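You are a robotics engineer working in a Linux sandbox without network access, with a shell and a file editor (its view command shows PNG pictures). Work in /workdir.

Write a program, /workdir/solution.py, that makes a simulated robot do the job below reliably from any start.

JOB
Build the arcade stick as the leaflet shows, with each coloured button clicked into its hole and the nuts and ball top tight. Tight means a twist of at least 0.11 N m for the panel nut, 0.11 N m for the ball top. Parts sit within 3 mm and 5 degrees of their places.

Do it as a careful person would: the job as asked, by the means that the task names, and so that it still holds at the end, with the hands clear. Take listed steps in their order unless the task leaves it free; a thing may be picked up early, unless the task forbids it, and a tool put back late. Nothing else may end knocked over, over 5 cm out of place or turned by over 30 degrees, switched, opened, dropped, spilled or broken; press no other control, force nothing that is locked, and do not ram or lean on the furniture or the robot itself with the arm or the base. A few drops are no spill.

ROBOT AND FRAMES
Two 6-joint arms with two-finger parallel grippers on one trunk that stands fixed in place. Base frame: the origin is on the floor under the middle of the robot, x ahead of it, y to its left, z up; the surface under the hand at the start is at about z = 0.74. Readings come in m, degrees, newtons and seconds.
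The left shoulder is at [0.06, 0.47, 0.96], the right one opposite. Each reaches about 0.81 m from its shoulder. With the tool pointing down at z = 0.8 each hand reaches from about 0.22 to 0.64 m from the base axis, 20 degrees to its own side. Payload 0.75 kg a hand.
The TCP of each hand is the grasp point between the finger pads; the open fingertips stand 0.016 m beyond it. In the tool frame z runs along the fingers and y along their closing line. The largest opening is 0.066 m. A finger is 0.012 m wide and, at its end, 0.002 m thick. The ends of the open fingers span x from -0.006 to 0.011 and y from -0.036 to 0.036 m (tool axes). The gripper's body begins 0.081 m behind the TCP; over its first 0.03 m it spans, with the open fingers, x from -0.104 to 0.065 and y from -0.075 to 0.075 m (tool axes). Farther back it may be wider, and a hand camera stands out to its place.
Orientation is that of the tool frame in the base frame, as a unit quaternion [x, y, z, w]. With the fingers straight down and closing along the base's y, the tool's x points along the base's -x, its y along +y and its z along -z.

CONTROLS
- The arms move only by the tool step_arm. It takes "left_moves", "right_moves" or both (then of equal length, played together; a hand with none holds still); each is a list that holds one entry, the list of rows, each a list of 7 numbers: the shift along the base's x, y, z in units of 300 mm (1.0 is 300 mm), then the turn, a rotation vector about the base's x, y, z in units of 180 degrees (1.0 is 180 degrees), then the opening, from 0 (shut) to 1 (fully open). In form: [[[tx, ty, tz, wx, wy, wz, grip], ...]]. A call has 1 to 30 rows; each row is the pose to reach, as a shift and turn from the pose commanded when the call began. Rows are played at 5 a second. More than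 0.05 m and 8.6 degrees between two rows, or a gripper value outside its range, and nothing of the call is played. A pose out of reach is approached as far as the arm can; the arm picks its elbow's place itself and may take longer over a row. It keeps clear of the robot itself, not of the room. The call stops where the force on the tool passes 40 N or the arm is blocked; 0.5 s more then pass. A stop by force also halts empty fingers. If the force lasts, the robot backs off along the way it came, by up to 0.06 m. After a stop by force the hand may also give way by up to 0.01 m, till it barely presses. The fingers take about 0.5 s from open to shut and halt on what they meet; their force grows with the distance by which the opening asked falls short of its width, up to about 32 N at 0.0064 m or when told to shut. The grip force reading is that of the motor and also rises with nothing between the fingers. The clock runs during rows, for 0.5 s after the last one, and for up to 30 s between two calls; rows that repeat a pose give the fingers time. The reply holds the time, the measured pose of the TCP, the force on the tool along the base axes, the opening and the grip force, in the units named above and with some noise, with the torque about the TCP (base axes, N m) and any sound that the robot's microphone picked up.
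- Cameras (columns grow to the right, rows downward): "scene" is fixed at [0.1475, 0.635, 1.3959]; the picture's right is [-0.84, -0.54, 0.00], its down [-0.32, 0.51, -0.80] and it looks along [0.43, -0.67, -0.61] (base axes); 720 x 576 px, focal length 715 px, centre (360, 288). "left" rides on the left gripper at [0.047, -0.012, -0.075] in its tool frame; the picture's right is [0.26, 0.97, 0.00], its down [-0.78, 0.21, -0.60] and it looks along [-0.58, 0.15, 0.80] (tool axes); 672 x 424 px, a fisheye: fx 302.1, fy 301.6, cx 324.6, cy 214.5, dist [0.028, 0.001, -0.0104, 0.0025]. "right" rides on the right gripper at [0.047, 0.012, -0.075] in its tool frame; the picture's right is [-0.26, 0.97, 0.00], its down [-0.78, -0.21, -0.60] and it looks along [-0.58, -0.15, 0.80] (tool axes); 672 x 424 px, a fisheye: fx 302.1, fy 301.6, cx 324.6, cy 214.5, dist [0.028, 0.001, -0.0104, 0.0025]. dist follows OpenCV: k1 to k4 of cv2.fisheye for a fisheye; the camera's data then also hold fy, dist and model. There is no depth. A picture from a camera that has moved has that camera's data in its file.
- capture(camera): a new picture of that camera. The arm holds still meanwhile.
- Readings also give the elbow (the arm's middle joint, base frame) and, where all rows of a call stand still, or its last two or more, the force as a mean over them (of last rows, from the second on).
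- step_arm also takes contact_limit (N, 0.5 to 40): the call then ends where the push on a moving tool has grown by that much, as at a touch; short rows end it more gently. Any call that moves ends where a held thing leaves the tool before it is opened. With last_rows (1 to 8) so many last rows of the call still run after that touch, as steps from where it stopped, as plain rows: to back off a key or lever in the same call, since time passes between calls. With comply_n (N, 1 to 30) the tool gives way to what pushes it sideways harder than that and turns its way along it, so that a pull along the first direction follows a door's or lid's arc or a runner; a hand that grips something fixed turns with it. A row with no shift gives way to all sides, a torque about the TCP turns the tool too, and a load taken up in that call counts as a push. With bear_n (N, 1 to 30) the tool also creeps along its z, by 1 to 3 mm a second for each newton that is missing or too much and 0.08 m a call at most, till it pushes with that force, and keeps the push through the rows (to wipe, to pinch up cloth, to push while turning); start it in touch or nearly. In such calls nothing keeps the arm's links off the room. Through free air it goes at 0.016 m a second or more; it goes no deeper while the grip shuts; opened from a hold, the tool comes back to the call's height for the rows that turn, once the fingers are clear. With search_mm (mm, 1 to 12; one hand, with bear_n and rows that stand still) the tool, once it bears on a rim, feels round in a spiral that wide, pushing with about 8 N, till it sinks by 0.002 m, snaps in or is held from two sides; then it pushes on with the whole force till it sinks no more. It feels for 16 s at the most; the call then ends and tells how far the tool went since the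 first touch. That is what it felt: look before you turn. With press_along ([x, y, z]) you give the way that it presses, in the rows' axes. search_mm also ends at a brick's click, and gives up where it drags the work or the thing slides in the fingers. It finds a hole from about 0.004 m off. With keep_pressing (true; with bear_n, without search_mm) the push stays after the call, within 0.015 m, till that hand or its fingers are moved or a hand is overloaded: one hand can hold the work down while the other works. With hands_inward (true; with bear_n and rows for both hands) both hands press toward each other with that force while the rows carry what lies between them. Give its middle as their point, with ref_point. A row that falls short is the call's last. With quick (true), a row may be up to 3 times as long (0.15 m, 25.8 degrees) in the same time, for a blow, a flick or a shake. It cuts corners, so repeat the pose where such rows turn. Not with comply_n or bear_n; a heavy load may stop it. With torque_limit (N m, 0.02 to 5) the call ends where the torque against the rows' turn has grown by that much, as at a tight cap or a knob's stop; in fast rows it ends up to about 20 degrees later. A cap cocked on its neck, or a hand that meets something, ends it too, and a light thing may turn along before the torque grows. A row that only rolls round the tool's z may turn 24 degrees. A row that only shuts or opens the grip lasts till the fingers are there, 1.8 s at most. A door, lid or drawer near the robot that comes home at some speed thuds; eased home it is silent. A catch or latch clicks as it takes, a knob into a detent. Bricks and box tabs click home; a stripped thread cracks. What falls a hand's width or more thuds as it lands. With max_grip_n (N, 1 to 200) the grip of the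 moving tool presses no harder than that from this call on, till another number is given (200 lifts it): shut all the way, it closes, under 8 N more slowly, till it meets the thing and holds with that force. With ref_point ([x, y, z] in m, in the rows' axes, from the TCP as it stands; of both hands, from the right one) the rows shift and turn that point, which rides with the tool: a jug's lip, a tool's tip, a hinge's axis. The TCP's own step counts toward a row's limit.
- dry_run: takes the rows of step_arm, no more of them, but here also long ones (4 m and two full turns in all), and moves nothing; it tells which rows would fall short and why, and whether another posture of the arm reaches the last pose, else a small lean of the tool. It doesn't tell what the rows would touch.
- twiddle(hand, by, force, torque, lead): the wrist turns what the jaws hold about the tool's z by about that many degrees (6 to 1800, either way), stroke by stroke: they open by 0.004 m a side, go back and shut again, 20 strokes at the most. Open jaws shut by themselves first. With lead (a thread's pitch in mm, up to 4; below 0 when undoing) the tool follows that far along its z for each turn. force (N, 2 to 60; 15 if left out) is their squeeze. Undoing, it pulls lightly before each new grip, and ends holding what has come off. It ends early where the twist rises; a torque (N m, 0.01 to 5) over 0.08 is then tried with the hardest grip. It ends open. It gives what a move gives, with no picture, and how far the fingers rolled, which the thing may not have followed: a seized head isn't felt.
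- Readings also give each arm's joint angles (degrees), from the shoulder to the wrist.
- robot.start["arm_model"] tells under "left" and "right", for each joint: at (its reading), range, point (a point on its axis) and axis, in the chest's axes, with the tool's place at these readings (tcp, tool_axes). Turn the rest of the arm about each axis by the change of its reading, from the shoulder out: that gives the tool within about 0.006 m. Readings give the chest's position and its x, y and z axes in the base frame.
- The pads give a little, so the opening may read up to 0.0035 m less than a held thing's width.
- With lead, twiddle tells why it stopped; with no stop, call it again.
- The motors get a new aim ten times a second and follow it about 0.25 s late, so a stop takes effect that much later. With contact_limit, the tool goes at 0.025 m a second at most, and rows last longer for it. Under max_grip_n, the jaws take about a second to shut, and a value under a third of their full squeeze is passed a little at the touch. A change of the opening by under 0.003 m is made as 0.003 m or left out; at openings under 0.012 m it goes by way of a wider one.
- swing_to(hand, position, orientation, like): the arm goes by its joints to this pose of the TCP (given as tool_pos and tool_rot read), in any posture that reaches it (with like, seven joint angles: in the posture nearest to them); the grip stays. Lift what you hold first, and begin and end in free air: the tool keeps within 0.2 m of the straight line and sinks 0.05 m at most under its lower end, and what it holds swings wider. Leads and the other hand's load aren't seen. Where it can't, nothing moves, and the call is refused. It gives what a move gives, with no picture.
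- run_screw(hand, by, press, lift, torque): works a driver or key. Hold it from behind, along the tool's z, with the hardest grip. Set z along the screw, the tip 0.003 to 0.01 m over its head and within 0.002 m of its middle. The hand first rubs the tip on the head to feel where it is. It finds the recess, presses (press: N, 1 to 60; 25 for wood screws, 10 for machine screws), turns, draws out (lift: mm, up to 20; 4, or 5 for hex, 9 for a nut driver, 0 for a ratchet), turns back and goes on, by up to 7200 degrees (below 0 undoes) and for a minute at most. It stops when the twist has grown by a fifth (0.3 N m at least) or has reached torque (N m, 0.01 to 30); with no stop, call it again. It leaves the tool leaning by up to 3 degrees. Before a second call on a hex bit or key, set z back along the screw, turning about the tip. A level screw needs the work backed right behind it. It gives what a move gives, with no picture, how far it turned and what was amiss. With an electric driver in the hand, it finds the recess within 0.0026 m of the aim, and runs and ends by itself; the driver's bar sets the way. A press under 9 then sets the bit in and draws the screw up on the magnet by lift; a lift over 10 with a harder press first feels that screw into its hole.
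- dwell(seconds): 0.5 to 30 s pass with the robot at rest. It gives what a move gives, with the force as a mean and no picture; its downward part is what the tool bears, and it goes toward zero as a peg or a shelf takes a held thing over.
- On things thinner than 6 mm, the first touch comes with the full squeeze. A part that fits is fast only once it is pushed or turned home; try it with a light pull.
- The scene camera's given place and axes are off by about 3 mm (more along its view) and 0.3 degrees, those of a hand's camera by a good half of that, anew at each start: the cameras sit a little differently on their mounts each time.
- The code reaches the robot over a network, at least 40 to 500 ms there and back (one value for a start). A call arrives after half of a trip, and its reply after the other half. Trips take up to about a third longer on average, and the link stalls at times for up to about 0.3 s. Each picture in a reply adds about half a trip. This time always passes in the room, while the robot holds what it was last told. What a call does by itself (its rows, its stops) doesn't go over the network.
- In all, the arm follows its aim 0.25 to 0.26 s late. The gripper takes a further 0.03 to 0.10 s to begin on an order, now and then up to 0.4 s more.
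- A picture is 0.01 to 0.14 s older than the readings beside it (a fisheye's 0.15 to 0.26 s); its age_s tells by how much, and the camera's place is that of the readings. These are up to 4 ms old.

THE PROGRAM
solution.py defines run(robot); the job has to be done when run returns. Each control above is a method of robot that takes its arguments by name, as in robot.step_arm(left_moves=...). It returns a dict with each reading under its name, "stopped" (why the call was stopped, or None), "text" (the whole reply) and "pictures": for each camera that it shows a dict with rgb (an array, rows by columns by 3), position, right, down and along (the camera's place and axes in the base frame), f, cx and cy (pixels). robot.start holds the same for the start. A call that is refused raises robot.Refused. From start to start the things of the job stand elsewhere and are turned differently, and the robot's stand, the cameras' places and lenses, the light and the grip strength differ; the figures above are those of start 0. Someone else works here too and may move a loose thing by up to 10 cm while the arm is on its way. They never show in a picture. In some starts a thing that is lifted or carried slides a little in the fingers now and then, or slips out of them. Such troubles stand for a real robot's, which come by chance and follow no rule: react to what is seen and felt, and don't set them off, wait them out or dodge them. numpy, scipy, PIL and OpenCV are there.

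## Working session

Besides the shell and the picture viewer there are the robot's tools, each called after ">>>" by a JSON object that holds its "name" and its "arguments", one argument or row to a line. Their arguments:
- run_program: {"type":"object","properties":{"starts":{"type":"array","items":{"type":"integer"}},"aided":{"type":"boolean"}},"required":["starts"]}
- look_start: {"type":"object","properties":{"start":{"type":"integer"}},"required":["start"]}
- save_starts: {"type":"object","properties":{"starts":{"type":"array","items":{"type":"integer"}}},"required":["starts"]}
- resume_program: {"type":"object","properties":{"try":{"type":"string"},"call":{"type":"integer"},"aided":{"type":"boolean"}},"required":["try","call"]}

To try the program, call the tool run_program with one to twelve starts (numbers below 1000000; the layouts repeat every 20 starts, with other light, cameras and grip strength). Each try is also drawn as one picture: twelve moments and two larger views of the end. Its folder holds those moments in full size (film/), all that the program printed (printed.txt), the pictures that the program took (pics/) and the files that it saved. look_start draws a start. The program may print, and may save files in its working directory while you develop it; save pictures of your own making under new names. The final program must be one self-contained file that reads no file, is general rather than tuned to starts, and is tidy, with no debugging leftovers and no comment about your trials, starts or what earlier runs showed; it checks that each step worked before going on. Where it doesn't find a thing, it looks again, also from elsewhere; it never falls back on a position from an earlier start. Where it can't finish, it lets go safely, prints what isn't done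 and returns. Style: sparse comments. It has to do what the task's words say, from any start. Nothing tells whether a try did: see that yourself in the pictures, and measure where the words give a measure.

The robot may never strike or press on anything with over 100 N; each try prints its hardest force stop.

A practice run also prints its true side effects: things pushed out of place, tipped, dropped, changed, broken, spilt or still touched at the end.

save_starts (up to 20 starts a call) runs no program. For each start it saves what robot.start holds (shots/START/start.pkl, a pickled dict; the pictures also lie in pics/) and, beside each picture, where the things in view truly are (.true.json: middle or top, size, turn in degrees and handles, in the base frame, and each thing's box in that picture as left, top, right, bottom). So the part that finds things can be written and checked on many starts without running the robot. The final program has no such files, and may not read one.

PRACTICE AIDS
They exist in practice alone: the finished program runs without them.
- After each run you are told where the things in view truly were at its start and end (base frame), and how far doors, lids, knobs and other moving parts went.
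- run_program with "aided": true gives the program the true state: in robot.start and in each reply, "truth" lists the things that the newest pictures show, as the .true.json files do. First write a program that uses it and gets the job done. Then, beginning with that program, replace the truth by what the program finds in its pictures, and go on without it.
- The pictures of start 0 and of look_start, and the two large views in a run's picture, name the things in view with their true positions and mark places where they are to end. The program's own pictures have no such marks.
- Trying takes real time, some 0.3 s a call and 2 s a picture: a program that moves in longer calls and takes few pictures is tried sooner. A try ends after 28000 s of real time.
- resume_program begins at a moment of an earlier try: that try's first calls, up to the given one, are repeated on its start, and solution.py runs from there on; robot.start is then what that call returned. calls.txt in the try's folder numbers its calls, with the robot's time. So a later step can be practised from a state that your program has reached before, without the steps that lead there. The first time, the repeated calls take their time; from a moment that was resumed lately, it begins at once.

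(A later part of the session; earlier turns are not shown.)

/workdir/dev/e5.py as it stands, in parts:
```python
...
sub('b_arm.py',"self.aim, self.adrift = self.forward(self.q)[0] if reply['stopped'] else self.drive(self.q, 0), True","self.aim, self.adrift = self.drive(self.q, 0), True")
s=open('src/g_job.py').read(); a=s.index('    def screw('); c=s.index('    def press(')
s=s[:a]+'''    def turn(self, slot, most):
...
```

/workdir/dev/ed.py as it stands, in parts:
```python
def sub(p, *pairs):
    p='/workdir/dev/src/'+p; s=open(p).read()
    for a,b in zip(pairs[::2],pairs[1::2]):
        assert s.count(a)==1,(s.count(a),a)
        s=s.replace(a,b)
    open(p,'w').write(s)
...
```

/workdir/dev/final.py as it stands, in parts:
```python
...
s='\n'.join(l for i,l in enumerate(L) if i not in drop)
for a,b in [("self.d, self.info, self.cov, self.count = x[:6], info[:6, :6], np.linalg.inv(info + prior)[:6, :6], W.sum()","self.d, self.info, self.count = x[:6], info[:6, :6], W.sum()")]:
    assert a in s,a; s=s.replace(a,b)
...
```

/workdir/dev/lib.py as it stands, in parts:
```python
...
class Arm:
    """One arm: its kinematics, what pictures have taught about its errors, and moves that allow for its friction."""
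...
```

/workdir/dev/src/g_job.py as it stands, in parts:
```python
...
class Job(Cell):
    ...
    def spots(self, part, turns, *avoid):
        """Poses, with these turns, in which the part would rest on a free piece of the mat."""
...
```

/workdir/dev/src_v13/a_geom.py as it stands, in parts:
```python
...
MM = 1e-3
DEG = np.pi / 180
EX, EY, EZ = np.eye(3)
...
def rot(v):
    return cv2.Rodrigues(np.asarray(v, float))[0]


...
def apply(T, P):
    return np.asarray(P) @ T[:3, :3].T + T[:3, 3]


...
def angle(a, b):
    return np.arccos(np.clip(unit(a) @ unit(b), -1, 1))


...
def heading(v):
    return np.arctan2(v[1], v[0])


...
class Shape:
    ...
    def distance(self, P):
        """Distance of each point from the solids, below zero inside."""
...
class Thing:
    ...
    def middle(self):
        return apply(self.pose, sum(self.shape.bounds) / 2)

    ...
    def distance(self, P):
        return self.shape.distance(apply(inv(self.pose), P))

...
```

```bash
cd /workdir/dev; cp -r src src_v14; python3 final.py /tmp/f.py; awk 'length>140 {print FILENAME": "FNR": "$0}' /tmp/f.py; cat src/a_geom.py | head -260
```

```text
local settle {'k'}
unused torque 658
unused right 1311
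undefined set()
2069 lines; longest 149 over 140: 6
/tmp/f.py: 1215:         worth *= [1 - np.exp(-(angle(v.eye - place, chosen[-1].eye - place) / (20 * DEG)) ** 2) * (0.7 + 0.3 * (v is chosen[-1])) for v in views]
/tmp/f.py: 1237:     shares = {'red': r > 1.6 * np.maximum(g, b) + 0.05, 'yellow': (g > 1.5 * b + 0.05) & (r > 0.8 * g) & (r < 1.6 * g), 'blue': b > 1.5 * r + 0.08}
/tmp/f.py: 1290:     return min(a.distance(apply(b.pose, b.shape.skin)).min(), b.distance(apply(a.pose, a.shape.skin)).min(), a.distance(b.middle[None])[0]) < -3 * MM
/tmp/f.py: 1302: OUTSKIRTS = [(1, x, -490, lean, 0) for x in (-190, -50, 90) for lean in (0, 25)] + [(s, x, -60 * s, 0, 0) for s in (1, -1) for x in (-30, 60)] + \
/tmp/f.py: 1459:             for y, *angles in ((-50, 0.24, 10, 0, 0), (-30, 0.19, 30, 150, 0), (-110, 0.2, 0, -70, 0), (0, 0.2, 35, 0, 0), (-90, 0.19, 0, 60, 0)):
/tmp/f.py: 2019:         turns = [rot(EZ * heading(part.pose[:3, 0]))] * int(part.tilt < 20 * DEG) + [rot(EZ * a * DEG) @ part.pose[:3, :3] for a in (0, 60, -60)]
"""Builds the arcade stick. Poses are in the base frame; the kit's own measures are from the floor under the case's middle."""
import collections
import contextlib
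import copy
import functools
import itertools

import cv2
import numpy as np
from scipy import ndimage
from scipy.linalg import block_diag
from scipy.spatial.transform import Rotation

MM = 1e-3
DEG = np.pi / 180
EX, EY, EZ = np.eye(3)
PLANAR = np.array([1, 1, 0, 0, 0, 1])
norm = np.linalg.norm


class Trouble(Exception):
    """A step did not work out."""


def rot(v):
    return cv2.Rodrigues(np.asarray(v, float))[0]


def rotvec(R):
    return Rotation.from_matrix(R).as_rotvec()


def unit(v):
    return v / np.maximum(norm(v, axis=-1, keepdims=True), 1e-12)


def frame(p=(0, 0, 0), R=np.eye(3)):
    T = np.eye(4)
    T[:3, :3], T[:3, 3] = R, p
    return T


def inv(T):
    return frame(-T[:3, :3].T @ T[:3, 3], T[:3, :3].T)


def apply(T, P):
    return np.asarray(P) @ T[:3, :3].T + T[:3, 3]


def moved(T, d, pivot=None):
    """T shifted by d[:3] and turned by d[3:] about the pivot, its own origin if none is given."""
    pivot = T[:3, 3] if pivot is None else pivot
    R = rot(d[3:])
    return frame(pivot + d[:3] + R @ (T[:3, 3] - pivot), R @ T[:3, :3])


def shifted(T, v):
    return frame(T[:3, 3] + v, T[:3, :3])


def gap(A, B):
    return np.r_[A[:3, 3] - B[:3, 3], rotvec(A[:3, :3] @ B[:3, :3].T)]


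def angle(a, b):
    return np.arccos(np.clip(unit(a) @ unit(b), -1, 1))


def wrap(a, period=2 * np.pi):
    return (a + period / 2) % period - period / 2


def heading(v):
    return np.arctan2(v[1], v[0])


def level(a):
    return np.array([np.cos(a), np.sin(a), 0.0])


def spread(shift, turn):
    """Covariance of a pose from its deviations in mm and degrees."""
    return np.diag(np.r_[np.broadcast_to(shift, 3) * MM, np.broadcast_to(turn, 3) * DEG] ** 2 + 1e-12)


class View:
    """A picture with its lens and its camera's pose."""

    GAIN = 30000

    def __init__(self, picture, pose):
        self.rgb, self.pose = picture['rgb'], pose
        self.focal = np.array([picture['f'], picture.get('fy', picture['f'])])
        self.centre = np.array([picture['cx'], picture['cy']])
        self.dist = picture['dist'] if picture.get('model') == 'fisheye' else None
        smooth = cv2.GaussianBlur(self.rgb.astype(np.float32) / 255, (0, 0), 0.8) ** 0.8
        self.slopes = [cv2.Sobel(smooth, cv2.CV_32F, k, 1 - k, scale=self.GAIN / 8).astype(np.int16) for k in (1, 0)]
        self.free = np.zeros(self.rgb.shape[:2], bool)
        self.free[3:-3, 3:-3] = True
        if self.dist is not None:
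            v, u = np.indices(self.free.shape)
            self.free &= np.hypot(u - self.centre[0], v - self.centre[1]) < 325
        self.maps = {}

    @property
    def eye(self):
        return self.pose[:3, 3]

    def bend(self, t):
        (k1, k2, k3, k4), s = self.dist, t * t
        return 1 + s * (k1 + s * (k2 + s * (k3 + s * k4)))

    def project(self, P):
        q = (np.asarray(P) - self.eye) @ self.pose[:3, :3]
        if self.dist is None:
            return q[..., :2] / np.maximum(q[..., 2:], 1e-3) * self.focal + self.centre
        r = np.sqrt(q[..., 0] ** 2 + q[..., 1] ** 2 + 1e-18)
        t = np.arctan2(r, q[..., 2])
        return q[..., :2] * (t * self.bend(np.minimum(t, 1.4)) / r)[..., None] * self.focal + self.centre

    def ray(self, uv):
        m = (np.asarray(uv, float) - self.centre) / self.focal
        if self.dist is None:
            return unit(np.concatenate([m, np.ones_like(m[..., :1])], -1)) @ self.pose[:3, :3].T
        t = bent = norm(m, axis=-1, keepdims=True)
        for _ in range(5):
            t = bent / self.bend(t)
        return np.concatenate([unit(m) * np.sin(t), np.cos(t)], -1) @ self.pose[:3, :3].T

    def hit(self, uv, z):
        d = self.ray(uv)
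        return self.eye + d * ((z - self.eye[2]) / d[..., 2:])

    def shows(self, uv):
        h, w = self.free.shape
        i = np.round(uv).astype(int)
        return self.free[np.clip(i[..., 1], 0, h - 1), np.clip(i[..., 0], 0, w - 1)]

    @staticmethod
    def sample(image, uv):
        grid = uv.reshape(-1, uv.shape[-2], 2).astype(np.float32)
        return cv2.remap(image, grid, None, cv2.INTER_LINEAR).reshape(uv.shape[:-1] + image.shape[2:])

    def normals(self, P, T):
        uv = self.project(P)
        t = unit(self.project(P + T * 1e-4) - uv)
        return uv, np.stack([t[..., 1], -t[..., 0]], -1)

    def flow(self, P, pivot):
        """How the points move in the picture as their body shifts and turns about the pivot."""
        steps = [np.broadcast_to(e, P.shape) for e in np.eye(3)] + [np.cross(e, P - pivot) for e in np.eye(3)]
        return np.moveaxis(self.project(P + 1e-5 * np.array(steps)) - self.project(P), 0, -1) / 1e-5

    def edge_field(self):
        """For each pixel: how clear an edge it is on, and twice the angle of that edge's normal."""
        gx, gy = (g.astype(np.float32) / self.GAIN for g in self.slopes)
        xx, yy, xy = (np.einsum('ijk,ijk->ij', a, b) for a, b in ((gx, gx), (gy, gy), (gx, gy)))
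        return np.clip((np.sqrt(xx + yy) - 0.008) / 0.045, 0, 1) * self.free, np.arctan2(2 * xy, xx - yy)

    def edge_maps(self, blur):
        """For eight directions, how much edge there is around each pixel; at half the size for a wide blur."""
        if blur not in self.maps:
            size, way = self.edge_field()
            maps = [size * np.square(np.square(np.maximum(np.cos(way - np.float32(k * np.pi / 4)), 0))) for k in range(8)]
            if blur >= 2:
                maps = [cv2.resize(m, None, fx=0.5, fy=0.5, interpolation=cv2.INTER_AREA) for m in maps]
            maps = np.array([cv2.GaussianBlur(m, (0, 0), blur / 2 if blur >= 2 else blur) for m in maps])
            self.maps[blur] = (maps - 0.7 * maps.mean(0)).astype(np.float16)
        return self.maps[blur]

    def edge_score(self, uv, n, blur):
        """How well edges with these normals show at these pixels."""
        maps = self.edge_maps(blur)
        i = (uv + 0.5).astype(np.int32) >> int(blur >= 2)
        way = np.round(np.arctan2(n[..., 1], n[..., 0]) / (np.pi / 8)).astype(int) % 8
        return maps[way, np.clip(i[..., 1], 0, maps.shape[1] - 1), np.clip(i[..., 0], 0, maps.shape[2] - 1)].astype(np.float32)

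    def peaks(self, uv, n, reach):
        """Along each normal, at every half pixel: the exact place of an edge there, and its strength."""
        o = np.arange(-reach - 0.5, reach + 0.51, 0.5)
        line = uv[:, None] + o[:, None] * n[:, None]
        gx, gy = (self.sample(g, line) / self.GAIN for g in self.slopes)
        nx, ny = n[:, 0, None, None], n[:, 1, None, None]
        across, along = norm(gx * nx + gy * ny, axis=2), norm(gx * ny - gy * nx, axis=2)
        a, b, c = across[:, :-2], across[:, 1:-1], across[:, 2:]
        peak = (b >= a) & (b > c) & (b > 1.5 * along[:, 1:-1]) & (b > 0.01)
        return o[1:-1] + peak * 0.25 * (a - c) / np.minimum(a - 2 * b + c, -1e-9), peak * b

    def find_edges(self, uv, n, reach):
        """Distance to the likeliest edge along each normal, and its weight."""
        off, size = self.peaks(uv, n, reach)
        best = np.arange(len(uv)), (np.sqrt(np.minimum(size, 0.12)) * np.exp(-0.5 * (off / (0.6 * reach)) ** 2)).argmax(1)
        return off[best], np.minimum(size[best] / 0.04, 1)


class Shape:
    """Edges, round sides and solid blocks of a body. Sizes are given in mm."""

    step = 1.2

    def __init__(self):
        self.P, self.T, self.W = np.zeros((0, 3)), np.zeros((0, 3)), np.zeros(0)
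        self.boxes, self.drums, self.sides, self.balls = [], [], [], []

    def add(self, P, T, weight):
        self.P, self.T = np.vstack([self.P, P * MM]), np.vstack([self.T, np.broadcast_to(T, P.shape)])
        self.W = np.r_[self.W, np.full(len(P), weight)]

    def line(self, a, b, weight=1.0):
        a, b = np.array(a, float), np.array(b, float)
        n = max(2, int(norm(b - a) / self.step))
        self.add(a + (b - a) * ((np.arange(n) + 0.5) / n)[:, None], unit(b - a), weight)

    def loop(self, corners, z, weight=1.0):
        for a, b in zip(corners, corners[1:] + corners[:1]):
            self.line((*a, z), (*b, z), weight)

    def circle(self, centre, r, weight=1.0, start=0.0, span=2 * np.pi):
        n = max(int(1.6 * span), int(r * span / self.step))
        a = start + span * (np.arange(n) + 0.5) / n
        self.add(np.array(centre) + r * np.c_[np.cos(a), np.sin(a), 0 * a], np.c_[-np.sin(a), np.cos(a), 0 * a], weight)

    def outline(self, x, y, z, r=0.0, weight=1.0):
        for k in range(2):
            self.line((x[k], y[0] + r, z), (x[k], y[1] - r, z), weight)
            self.line((x[0] + r, y[k], z), (x[1] - r, y[k], z), weight)
        if r > 2:
            for k, c in enumerate([(x[1] - r, y[1] - r), (x[0] + r, y[1] - r), (x[0] + r, y[0] + r), (x[1] - r, y[0] + r)]):
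                self.circle((*c, z), r, weight, k * np.pi / 2, np.pi / 2)

    def solid(self, x, y, z):
        self.boxes.append(np.sort(np.array([x, y, z], float)).T * MM)

    def box(self, x, y, z, weight=1.0):
        self.solid(x, y, z)
        for h in z:
            self.outline(x, y, h, 0, weight)
        for c in itertools.product(x, y):
            self.line((*c, z[0]), (*c, z[1]), weight)

    def drum(self, r, z, at=(0, 0), rims=(1.0, 1.0), weight=1.0):
        self.drums.append(np.array([*at, r, *z]) * MM)
        if weight:
            self.sides.append((self.drums[-1], weight))
        for h, w in zip(z, rims):
            if w:
                self.circle((*at, h), r, w)

    def bounds(self):
        corners = self.boxes + [[(x - r, y - r, z0), (x + r, y + r, z1)] for x, y, r, z0, z1 in self.drums]
        corners = np.vstack(corners + [[centre - r, centre + r] for centre, r in self.balls])
        return corners.min(0), corners.max(0)

    def edges(self, eye):
        """Points, tangents and weights of the edges, with the outlines of round parts as the eye sees them."""
        P, T, W = [self.P], [self.T], [self.W]
        for (x, y, r, z0, z1), weight in self.sides:
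            d = eye[:2] - (x, y)
```

```bash
cd /workdir/dev; cat ed.py; cat > /tmp/e.py <<'E'
from ed import *
sub('src/e_find.py',
"""        worth *= [1 - np.exp(-(angle(v.eye - place, chosen[-1].eye - place) / (20 * DEG)) ** 2) * (0.7 + 0.3 * (v is chosen[-1])) for v in views]
""","""        apart = np.array([angle(v.eye - place, chosen[-1].eye - place) for v in views])
        worth *= 1 - np.exp(-(apart / (20 * DEG)) ** 2) * [0.7 + 0.3 * (v is chosen[-1]) for v in views]
""",
"""    shares = {'red': r > 1.6 * np.maximum(g, b) + 0.05, 'yellow': (g > 1.5 * b + 0.05) & (r > 0.8 * g) & (r < 1.6 * g), 'blue': b > 1.5 * r + 0.08}
""","""    shares = {'red': r > 1.6 * np.maximum(g, b) + 0.05, 'blue': b > 1.5 * r + 0.08,
              'yellow': (g > 1.5 * b + 0.05) & (r > 0.8 * g) & (r < 1.6 * g)}
""",
"""    return min(a.distance(apply(b.pose, b.shape.skin)).min(), b.distance(apply(a.pose, a.shape.skin)).min(), a.distance(b.middle[None])[0]) < -3 * MM
""","""    distances = a.distance(apply(b.pose, b.shape.skin)), b.distance(apply(a.pose, a.shape.skin)), a.distance(b.middle[None])
    return np.concatenate(distances).min() < -3 * MM
""")
sub('src/f_cell.py',
"""OUTSKIRTS = [(1, x, -490, lean, 0) for x in (-190, -50, 90) for lean in (0, 25)] + [(s, x, -60 * s, 0, 0) for s in (1, -1) for x in (-30, 60)] + \\
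            [(-1, x, y, lean, 0) for x, y in ((-200, 200), (-170, 330), (-20, 330), (40, 200)) for lean in (0, 25)]
""","""OUTSKIRTS = [*((1, x, -490, lean, 0) for x in (-190, -50, 90) for lean in (0, 25)),
             *((side, x, -60 * side, 0, 0) for side in (1, -1) for x in (-30, 60)),
             *((-1, x, y, lean, 0) for x, y in ((-200, 200), (-170, 330), (-20, 330), (40, 200)) for lean in (0, 25))]
""",
"""            for y, *angles in ((-50, 0.24, 10, 0, 0), (-30, 0.19, 30, 150, 0), (-110, 0.2, 0, -70, 0), (0, 0.2, 35, 0, 0), (-90, 0.19, 0, 60, 0)):
""","""            for y, *angles in ((-50, 0.24, 10, 0, 0), (-30, 0.19, 30, 150, 0), (-110, 0.2, 0, -70, 0),
                               (0, 0.2, 35, 0, 0), (-90, 0.19, 0, 60, 0)):
""")
sub('src/g_job.py',
"""        turns = [rot(EZ * heading(part.pose[:3, 0]))] * int(part.tilt < 20 * DEG) + [rot(EZ * a * DEG) @ part.pose[:3, :3] for a in (0, 60, -60)]
        for pose in self.spots(part, turns):
""","""        upright = [rot(EZ * heading(part.pose[:3, 0]))] if part.tilt < 20 * DEG else []
        for pose in self.spots(part, upright + [rot(EZ * a * DEG) @ part.pose[:3, :3] for a in (0, 60, -60)]):
""")
sub('final.py', """self.d, self.info, self.count = x[:6], info[:6, :6], W.sum()")]:""",
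"""self.d, self.info, self.count = x[:6], info[:6, :6], W.sum()"),
            ("        for k in range(tries):\\n","        for _ in range(tries):\\n"),
            ("        self.torque = np.array(reply[name + '_ft_torque'])\\n",""),
            ("        self.arms = self.left, self.right = Arm(robot, 'left'), Arm(robot, 'right')\\n","        self.left = Arm(robot, 'left')\\n        self.arms = self.left, Arm(robot, 'right')\\n")]:""")
E
PYTHONPATH=. python3 /tmp/e.py; python3 final.py /tmp/f.py; grep -n "#" /tmp/f.py | cut -c1-170; grep -n "mmdeg\|note\|truth\|open(" /tmp/f.py; sed -n 260,500p src/a_geom.py
```

```text
def sub(p, *pairs):
    p='/workdir/dev/src/'+p; s=open(p).read()
    for a,b in zip(pairs[::2],pairs[1::2]):
        assert s.count(a)==1,(s.count(a),a)
        s=s.replace(a,b)
    open(p,'w').write(s)
def func(p,name,new):
    import re
    p='/workdir/dev/src/'+p; s=open(p).read()
    m=re.search(r'^( *)def '+name+r'\(.*?(?=^\1(?:def |@)|^\S|\Z)',s,re.S|re.M) if re.search(r'^ +def '+name+r'\(',s,re.M) else re.search(r'^()(?:def|class) '+name+r'[(:].*?\n(?=^\S|\Z)',s,re.S|re.M)
    tail=m.group(0)[len(m.group(0).rstrip('\n')):]
    open(p,'w').write(s[:m.start()]+new.strip('\n')+tail+s[m.end():] if new else s[:m.start()]+s[m.end():])
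local settle {'k'}
unused torque 658
unused right 1311
undefined set()
2069 lines; longest 149 over 140: 6
514:    # What one push on the case may add to the variance of its place, and so to that of every pose found from it.
516:    # A moving joint trails its aim by the sag, and by the band against its way.
970:# Round parts: the width between the pads, and the height on the axis at which they grip.
972:# The same for fingers that come from the side or from below.
1297:# Where the hands look for parts: the hand's side, a place in the kit, and the hand's lean and twist.
1550:# In mm: the heights above home at which a part is let go and at which it is lined up, its play, and the points that count.
1835:        # A held button looks a little nearer to the camera than it is.
            d = eye[:2] - (x, y)
            if norm(d) > 1.2 * r:
                n = max(1, int((z1 - z0) / MM / self.step))
                for a in heading(d) + np.array([-1, 1]) * np.arccos(r / norm(d)):
                    P.append(r * level(a) + np.c_[np.full(n, x), np.full(n, y), z0 + (z1 - z0) * (np.arange(n) + 0.5) / n])
                    T.append(np.tile(EZ, (n, 1)))
                    W.append(np.full(n, weight))
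        for centre, r in self.balls:
            d = eye - centre
            e1 = unit(np.cross(d, (0.3, 0.5, 0.1)))
            e2, a, k = np.cross(unit(d), e1), np.arange(90)[:, None] * np.pi / 45, r * r / (d @ d)
            P.append(centre + k * d + r * np.sqrt(1 - k) * (np.cos(a) * e1 + np.sin(a) * e2))
            T.append(np.cos(a) * e2 - np.sin(a) * e1)
            W.append(np.ones(90))
        return np.vstack(P), np.vstack(T), np.concatenate(W)

    def hides(self, P, eye, grow=-0.3 * MM):
        """Which points lie behind the solids."""
        d = (eye - P)[:, None] + 1e-12
        hidden = np.zeros(len(P), bool)
        if self.boxes:
            B = np.array(self.boxes)
            a, b = (B[:, 0] - grow - P[:, None]) / d, (B[:, 1] + grow - P[:, None]) / d
            hidden |= (np.maximum(np.minimum(a, b).max(2), 0) < np.minimum(np.maximum(a, b).min(2), 1)).any(1)
        if self.drums:
            x, y, r, z0, z1 = np.array(self.drums).T
            px, py, dd = P[:, :1] - x, P[:, 1:2] - y, (d[..., :2] ** 2).sum(2)
            mid = -(px * d[..., 0] + py * d[..., 1]) / dd
            half = np.sqrt(np.maximum(mid ** 2 - (px ** 2 + py ** 2 - (r + grow) ** 2) / dd, 0))
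            a, b = (z0 - grow - P[:, 2:]) / d[..., 2], (z1 + grow - P[:, 2:]) / d[..., 2]
            first = np.maximum(np.maximum(np.minimum(a, b), mid - half), 0)
            hidden |= (first < np.minimum(np.minimum(np.maximum(a, b), mid + half), 1)).any(1)
        for centre, r in self.balls:
            t = np.clip(((centre - P) * d[:, 0]).sum(1) / (d[:, 0] ** 2).sum(1), 0, 1)
            hidden |= norm(P + t[:, None] * d[:, 0] - centre, axis=1) < r + grow
        return hidden

    def skin(self):
        """Some points on the outside of a part, whose underside is flat."""
        P = np.vstack([self.edges(eye)[0] for eye in np.eye(3)])
        return np.maximum(P[::max(1, len(P) // 250)], (-1, -1, 0))

    def distance(self, P):
        """Distance of each point from the solids, below zero inside."""
        best = np.full(len(P), 1.0)
        parts = []
        if self.boxes:
            B = np.array(self.boxes)
            parts.append(np.maximum(B[:, 0] - P[:, None], P[:, None] - B[:, 1]))
        if self.drums:
            x, y, r, z0, z1 = np.array(self.drums).T
            parts.append(np.stack([np.hypot(P[:, :1] - x, P[:, 1:2] - y) - r, np.maximum(z0 - P[:, 2:], P[:, 2:] - z1)], -1))
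        for out in parts:
            best = np.minimum(best, (norm(np.maximum(out, 0), axis=2) + np.minimum(out.max(2), 0)).min(1))
        for centre, r in self.balls:
            best = np.minimum(best, norm(P - centre, axis=1) - r)
        return best


class Thing:
    def __init__(self, kind, shape, pose, colour=None):
        self.kind, self.shape, self.pose, self.colour = kind, shape, pose, colour
        self.fitted = self.checked = False

    @property
    def at(self):
        return self.pose[:3, 3]

    @property
    def axis(self):
        return self.pose[:3, 2]

    @property
    def name(self):
        return f'{self.colour} button' if self.kind == 'button' else self.kind

    @property
    def tilt(self):
        return angle(self.axis, EZ)

    @property
    def middle(self):
        return apply(self.pose, sum(self.shape.bounds) / 2)

    @property
    def size(self):
        return (self.shape.bounds[1] - self.shape.bounds[0]).max()

    def distance(self, P):
        return self.shape.distance(apply(inv(self.pose), P))

    def hides(self, P, eye, grow):
        back = inv(self.pose)
        return self.shape.hides(apply(back, P), apply(back, eye), grow)

    def put(self, pose):
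        other = copy.copy(self)
        other.pose = pose
        return other


def seen_edges(view, things, others=()):
    """The edges of the things that neither they, the others nor the fingers hide."""
    parts = []
    for thing in things:
        P, T, W = thing.shape.edges(apply(inv(thing.pose), view.eye))
        parts.append((apply(thing.pose, P), T @ thing.pose[:3, :3].T, W))
    P, T, W = (np.concatenate(x) for x in zip(*parts))
    uv = view.project(P)
    length = np.cumsum(np.minimum(norm(view.project(P + T * Shape.step * MM) - uv, axis=1) / 4, 1))
    keep = np.nonzero(view.shows(uv) & (np.diff(np.floor(length), prepend=0) > 0))[0]
    for group, grow in ((things, -0.3 * MM), (others, 0.7 * MM)):
        for thing in group:
            keep = keep[~thing.hides(P[keep], view.eye, grow)]
    return P[keep], T[keep], W[keep]


class Fit:
    """The motion d about a pivot that lays model edges on those of the pictures; each picture may slip by `slack` pixels."""

    def __init__(self, views, sets, pivot, cov, d, reaches, slack=1e-3):
        self.pivot, slips = pivot, np.eye(len(views))
        prior, x = block_diag(np.linalg.inv(cov), np.eye(2 * len(views)) / slack ** 2), np.r_[d, np.zeros(2 * len(views))]
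        for reach in reaches:
            motion, rows = moved(np.eye(4), x[:6], pivot), []
            for view, (P, T, W), own in zip(views, sets, slips):
                P = apply(motion, P)
                uv, n = view.normals(P, T @ motion[:3, :3].T)
                off, w = view.find_edges(uv + own @ x[6:].reshape(-1, 2), n, reach)
                rows.append((np.c_[np.einsum('ij,ijk->ik', n, view.flow(P, pivot + x[:3])), np.kron(own, n)], off, w * W, W))
            J, off, w, W = (np.concatenate(column) for column in zip(*rows))
            step = 0 * x
            for scale in (0.5, 0.35, 0.3):
                soft = w / (1 + ((off - J @ step) / (scale * reach)) ** 2) ** 2
                info = (J.T * soft) @ J
                step = np.linalg.solve(info + prior, (J.T * soft) @ off - prior @ x)
            x = x + step
        self.d, self.info, self.cov, self.count = x[:6], info[:6, :6], np.linalg.inv(info + prior)[:6, :6], W.sum()
        self.matched = (w * np.exp(-((off - J @ step) / 0.9) ** 2)).sum()
        self.share = self.matched / self.count
        self.merit = self.matched - 0.5 * x @ prior @ x
        self.unbiased = self.d + np.linalg.solve(self.info + np.linalg.inv(spread(30, 10)), prior[:6] @ x)


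def guesses(views, sets, pivot, cov, count):
    """The likeliest motions on a grid over the directions in which the picture is most in doubt."""
    sizes, axes = np.linalg.eigh(cov)
    root = axes * np.sqrt(np.maximum(sizes, 0))
    thin = max(1, sum(len(s[0]) for s in sets) // 350)
    data = [(view, *view.normals(P[::thin], T[::thin]), view.flow(P[::thin], pivot), W[::thin])
            for view, (P, T, W) in zip(views, sets)]
    A = np.vstack([np.einsum('ij,ijk->ik', n, flow) for _, _, n, flow, _ in data]) @ root
    _, pixels, ways = np.linalg.svd(A / np.sqrt(len(A)), full_matrices=False)
    for step in (1.5, 2.5, 4.0, 6.0):
        halves = (2.7 * pixels[:4] / step + 0.5).astype(int)
        if np.prod(2 * halves + 1) < 9000:
            break
    grid = np.stack(np.meshgrid(*[np.arange(-h, h + 1) for h in halves], indexing='ij'), -1) * step / pixels[:4]
    D = grid @ ways[:4] @ root.T
    score = sum(view.edge_score(uv + (D @ flow.reshape(-1, 6).T).reshape(D.shape[:-1] + (-1, 2)), n, max(1.5, 0.8 * step)) @ W
                for view, uv, n, flow, W in data)
    score = score * np.exp(-0.015 * (grid ** 2).sum(-1))
    peak = score == ndimage.maximum_filter(score, 3)
    return D[peak][np.argsort(-score[peak])[:count]], step


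def rivals(views, sets, pivot, cov, d, count=160, reach=16):
    """The best of many quick fits that start from around d."""
    motion, prior, rows = moved(np.eye(4), d, pivot), np.linalg.inv(cov), []
    thin = max(1, sum(len(s[0]) for s in sets) // 300)
    for view, (P, T, W) in zip(views, sets):
        P = apply(motion, P[::thin])
        uv, n = view.normals(P, T[::thin] @ motion[:3, :3].T)
        rows.append((np.einsum('ij,ijk->ik', n, view.flow(P, pivot + d[:3])), *view.peaks(uv, n, reach), thin * W[::thin]))
    J, off, size, W = (np.concatenate(x) for x in zip(*rows))
    size, outer, points = np.minimum(size / 0.04, 1), (J[:, :, None] * J[:, None]).reshape(-1, 36), np.arange(len(J))
    root = np.linalg.cholesky(np.linalg.inv(J.T @ J / len(J) / 5 ** 2 + prior))
    D = np.random.default_rng(0).normal(size=(count, 6)) @ root.T
    for blur in (2.5, 1.7, 1.1, 0.7):
        mass, pull = (ndimage.gaussian_filter1d(x, 2 * blur, mode='constant') * 5 * blur for x in (size, size * off))
        pull = pull / (mass + 1e-9)
        for _ in range(3):
            at = points, np.clip(np.round(2 * (D @ J.T + reach)).astype(int), 0, 4 * reach)
            w = W * np.minimum(mass[at], 1)
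            D = np.linalg.solve((w @ outer).reshape(-1, 6, 6) + prior, ((w * pull[at]) @ J - prior @ d)[..., None])[..., 0]
    merit = w.sum(1) - 0.5 * (((d + D) @ prior) * (d + D)).sum(1)
    best = []
    for k in np.argsort(-merit)[:30]:
        if all(np.abs(J @ (D[k] - other)).max() > 2 for other in best):
            best.append(D[k])
    return d + np.array(best[:3])


def align(views, things, cov, others=(), pivot=None, tries=3):
    """Fits things, as one rigid body, to the pictures; None where too little of them is in view."""
    pivot = things[0].at if pivot is None else pivot

    def edges(d):
        there = [t.put(moved(t.pose, d, pivot)) for t in things]
        back = inv(moved(np.eye(4), d, pivot))
        found = [(v, seen_edges(v, there, others)) for v in views]
        found = [(v, (apply(back, P), T @ back[:3, :3].T, W)) for v, (P, T, W) in found if len(P) > 5]
        return tuple(zip(*found)) if sum(len(s[0]) for _, s in found) > 15 else None

    def best_of(starts, reaches):
        return max((Fit(*data, pivot, cov, d, reaches) for d in starts), key=lambda f: f.merit)

    data = edges(np.zeros(6))
    if data is None:
        return None
    starts, step = guesses(*data, pivot, cov, tries)
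    best = best_of(starts, (2 * step + 1, step + 2, 3, 2))
    for _ in range(3):
        data = edges(best.d)
        if data is None:
            return None
        last = Fit(*data, pivot, cov, best.d, (3, 2, 2))
        best = best_of(rivals(*data, pivot, cov, last.d), (3, 2, 2))
        if best.merit < 1.02 * last.merit:
            return max(best, last, key=lambda f: f.merit)
    return best


def scan(views, things, offsets, blur, count):
    """How well the things' edges show when they are shifted by each offset, and how much edge is in view."""
    score, weight = np.zeros(len(offsets)), 0.0
    for view in views:
        P, T, W = seen_edges(view, things)
        thin = max(1, len(P) // count)
        if len(P) > 3:
            P, T, W = P[::thin], T[::thin], W[::thin] * thin
            score += view.edge_score(view.project(P + offsets[:, None]), view.normals(P, T)[1], blur) @ W
            weight += W.sum()
    return score, weightTraceback (most recent call last):
  File "/tmp/e.py", line 2, in <module>
    sub('src/e_find.py',
    ~~~^^^^^^^^^^^^^^^^^
    """        worth *= [1 - np.exp(-(angle(v.eye - place, chosen[-1].eye - place) / (20 * DEG)) ** 2) * (0.7 + 0.3 * (v is chosen[-1])) for v in views]
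    ^^^^^^^^^^^^^^^^^^^^^^^^^^^^^^^^^^^^^^^^^^^^^^^^^^^^^^^^^^^^^^^^^^^^^^^^^^^^^^^^^^^^^^^^^^^^^^^^^^^^^^^^^^^^^^^^^^^^^^^^^^^^^^^^^^^^^^^^^^^^^^^^^^^^
    ...<9 lines>...
        return np.concatenate(distances).min() < -3 * MM
        ^^^^^^^^^^^^^^^^^^^^^^^^^^^^^^^^^^^^^^^^^^^^^^^^
    """)
    ^^^^
  File "/workdir/dev/ed.py", line 2, in sub
    p='/workdir/dev/src/'+p; s=open(p).read()
                               ~~~~^^^
FileNotFoundError: [Errno 2] No such file or directory: '/workdir/dev/src/src/e_find.py'
```

```bash
cd /workdir/dev; sed -i "s#sub('src/#sub('#; s#sub('final.py'#sub('../final.py'#" /tmp/e.py; PYTHONPATH=. python3 /tmp/e.py; python3 final.py /workdir/solution.py; cd /workdir; python3 -c "import solution"; python3 -m pyflakes solution.py 2>&1 | head
```

```text
undefined set()
2074 lines; longest 140 over 140: 0
python3.13: No module named pyflakes
```

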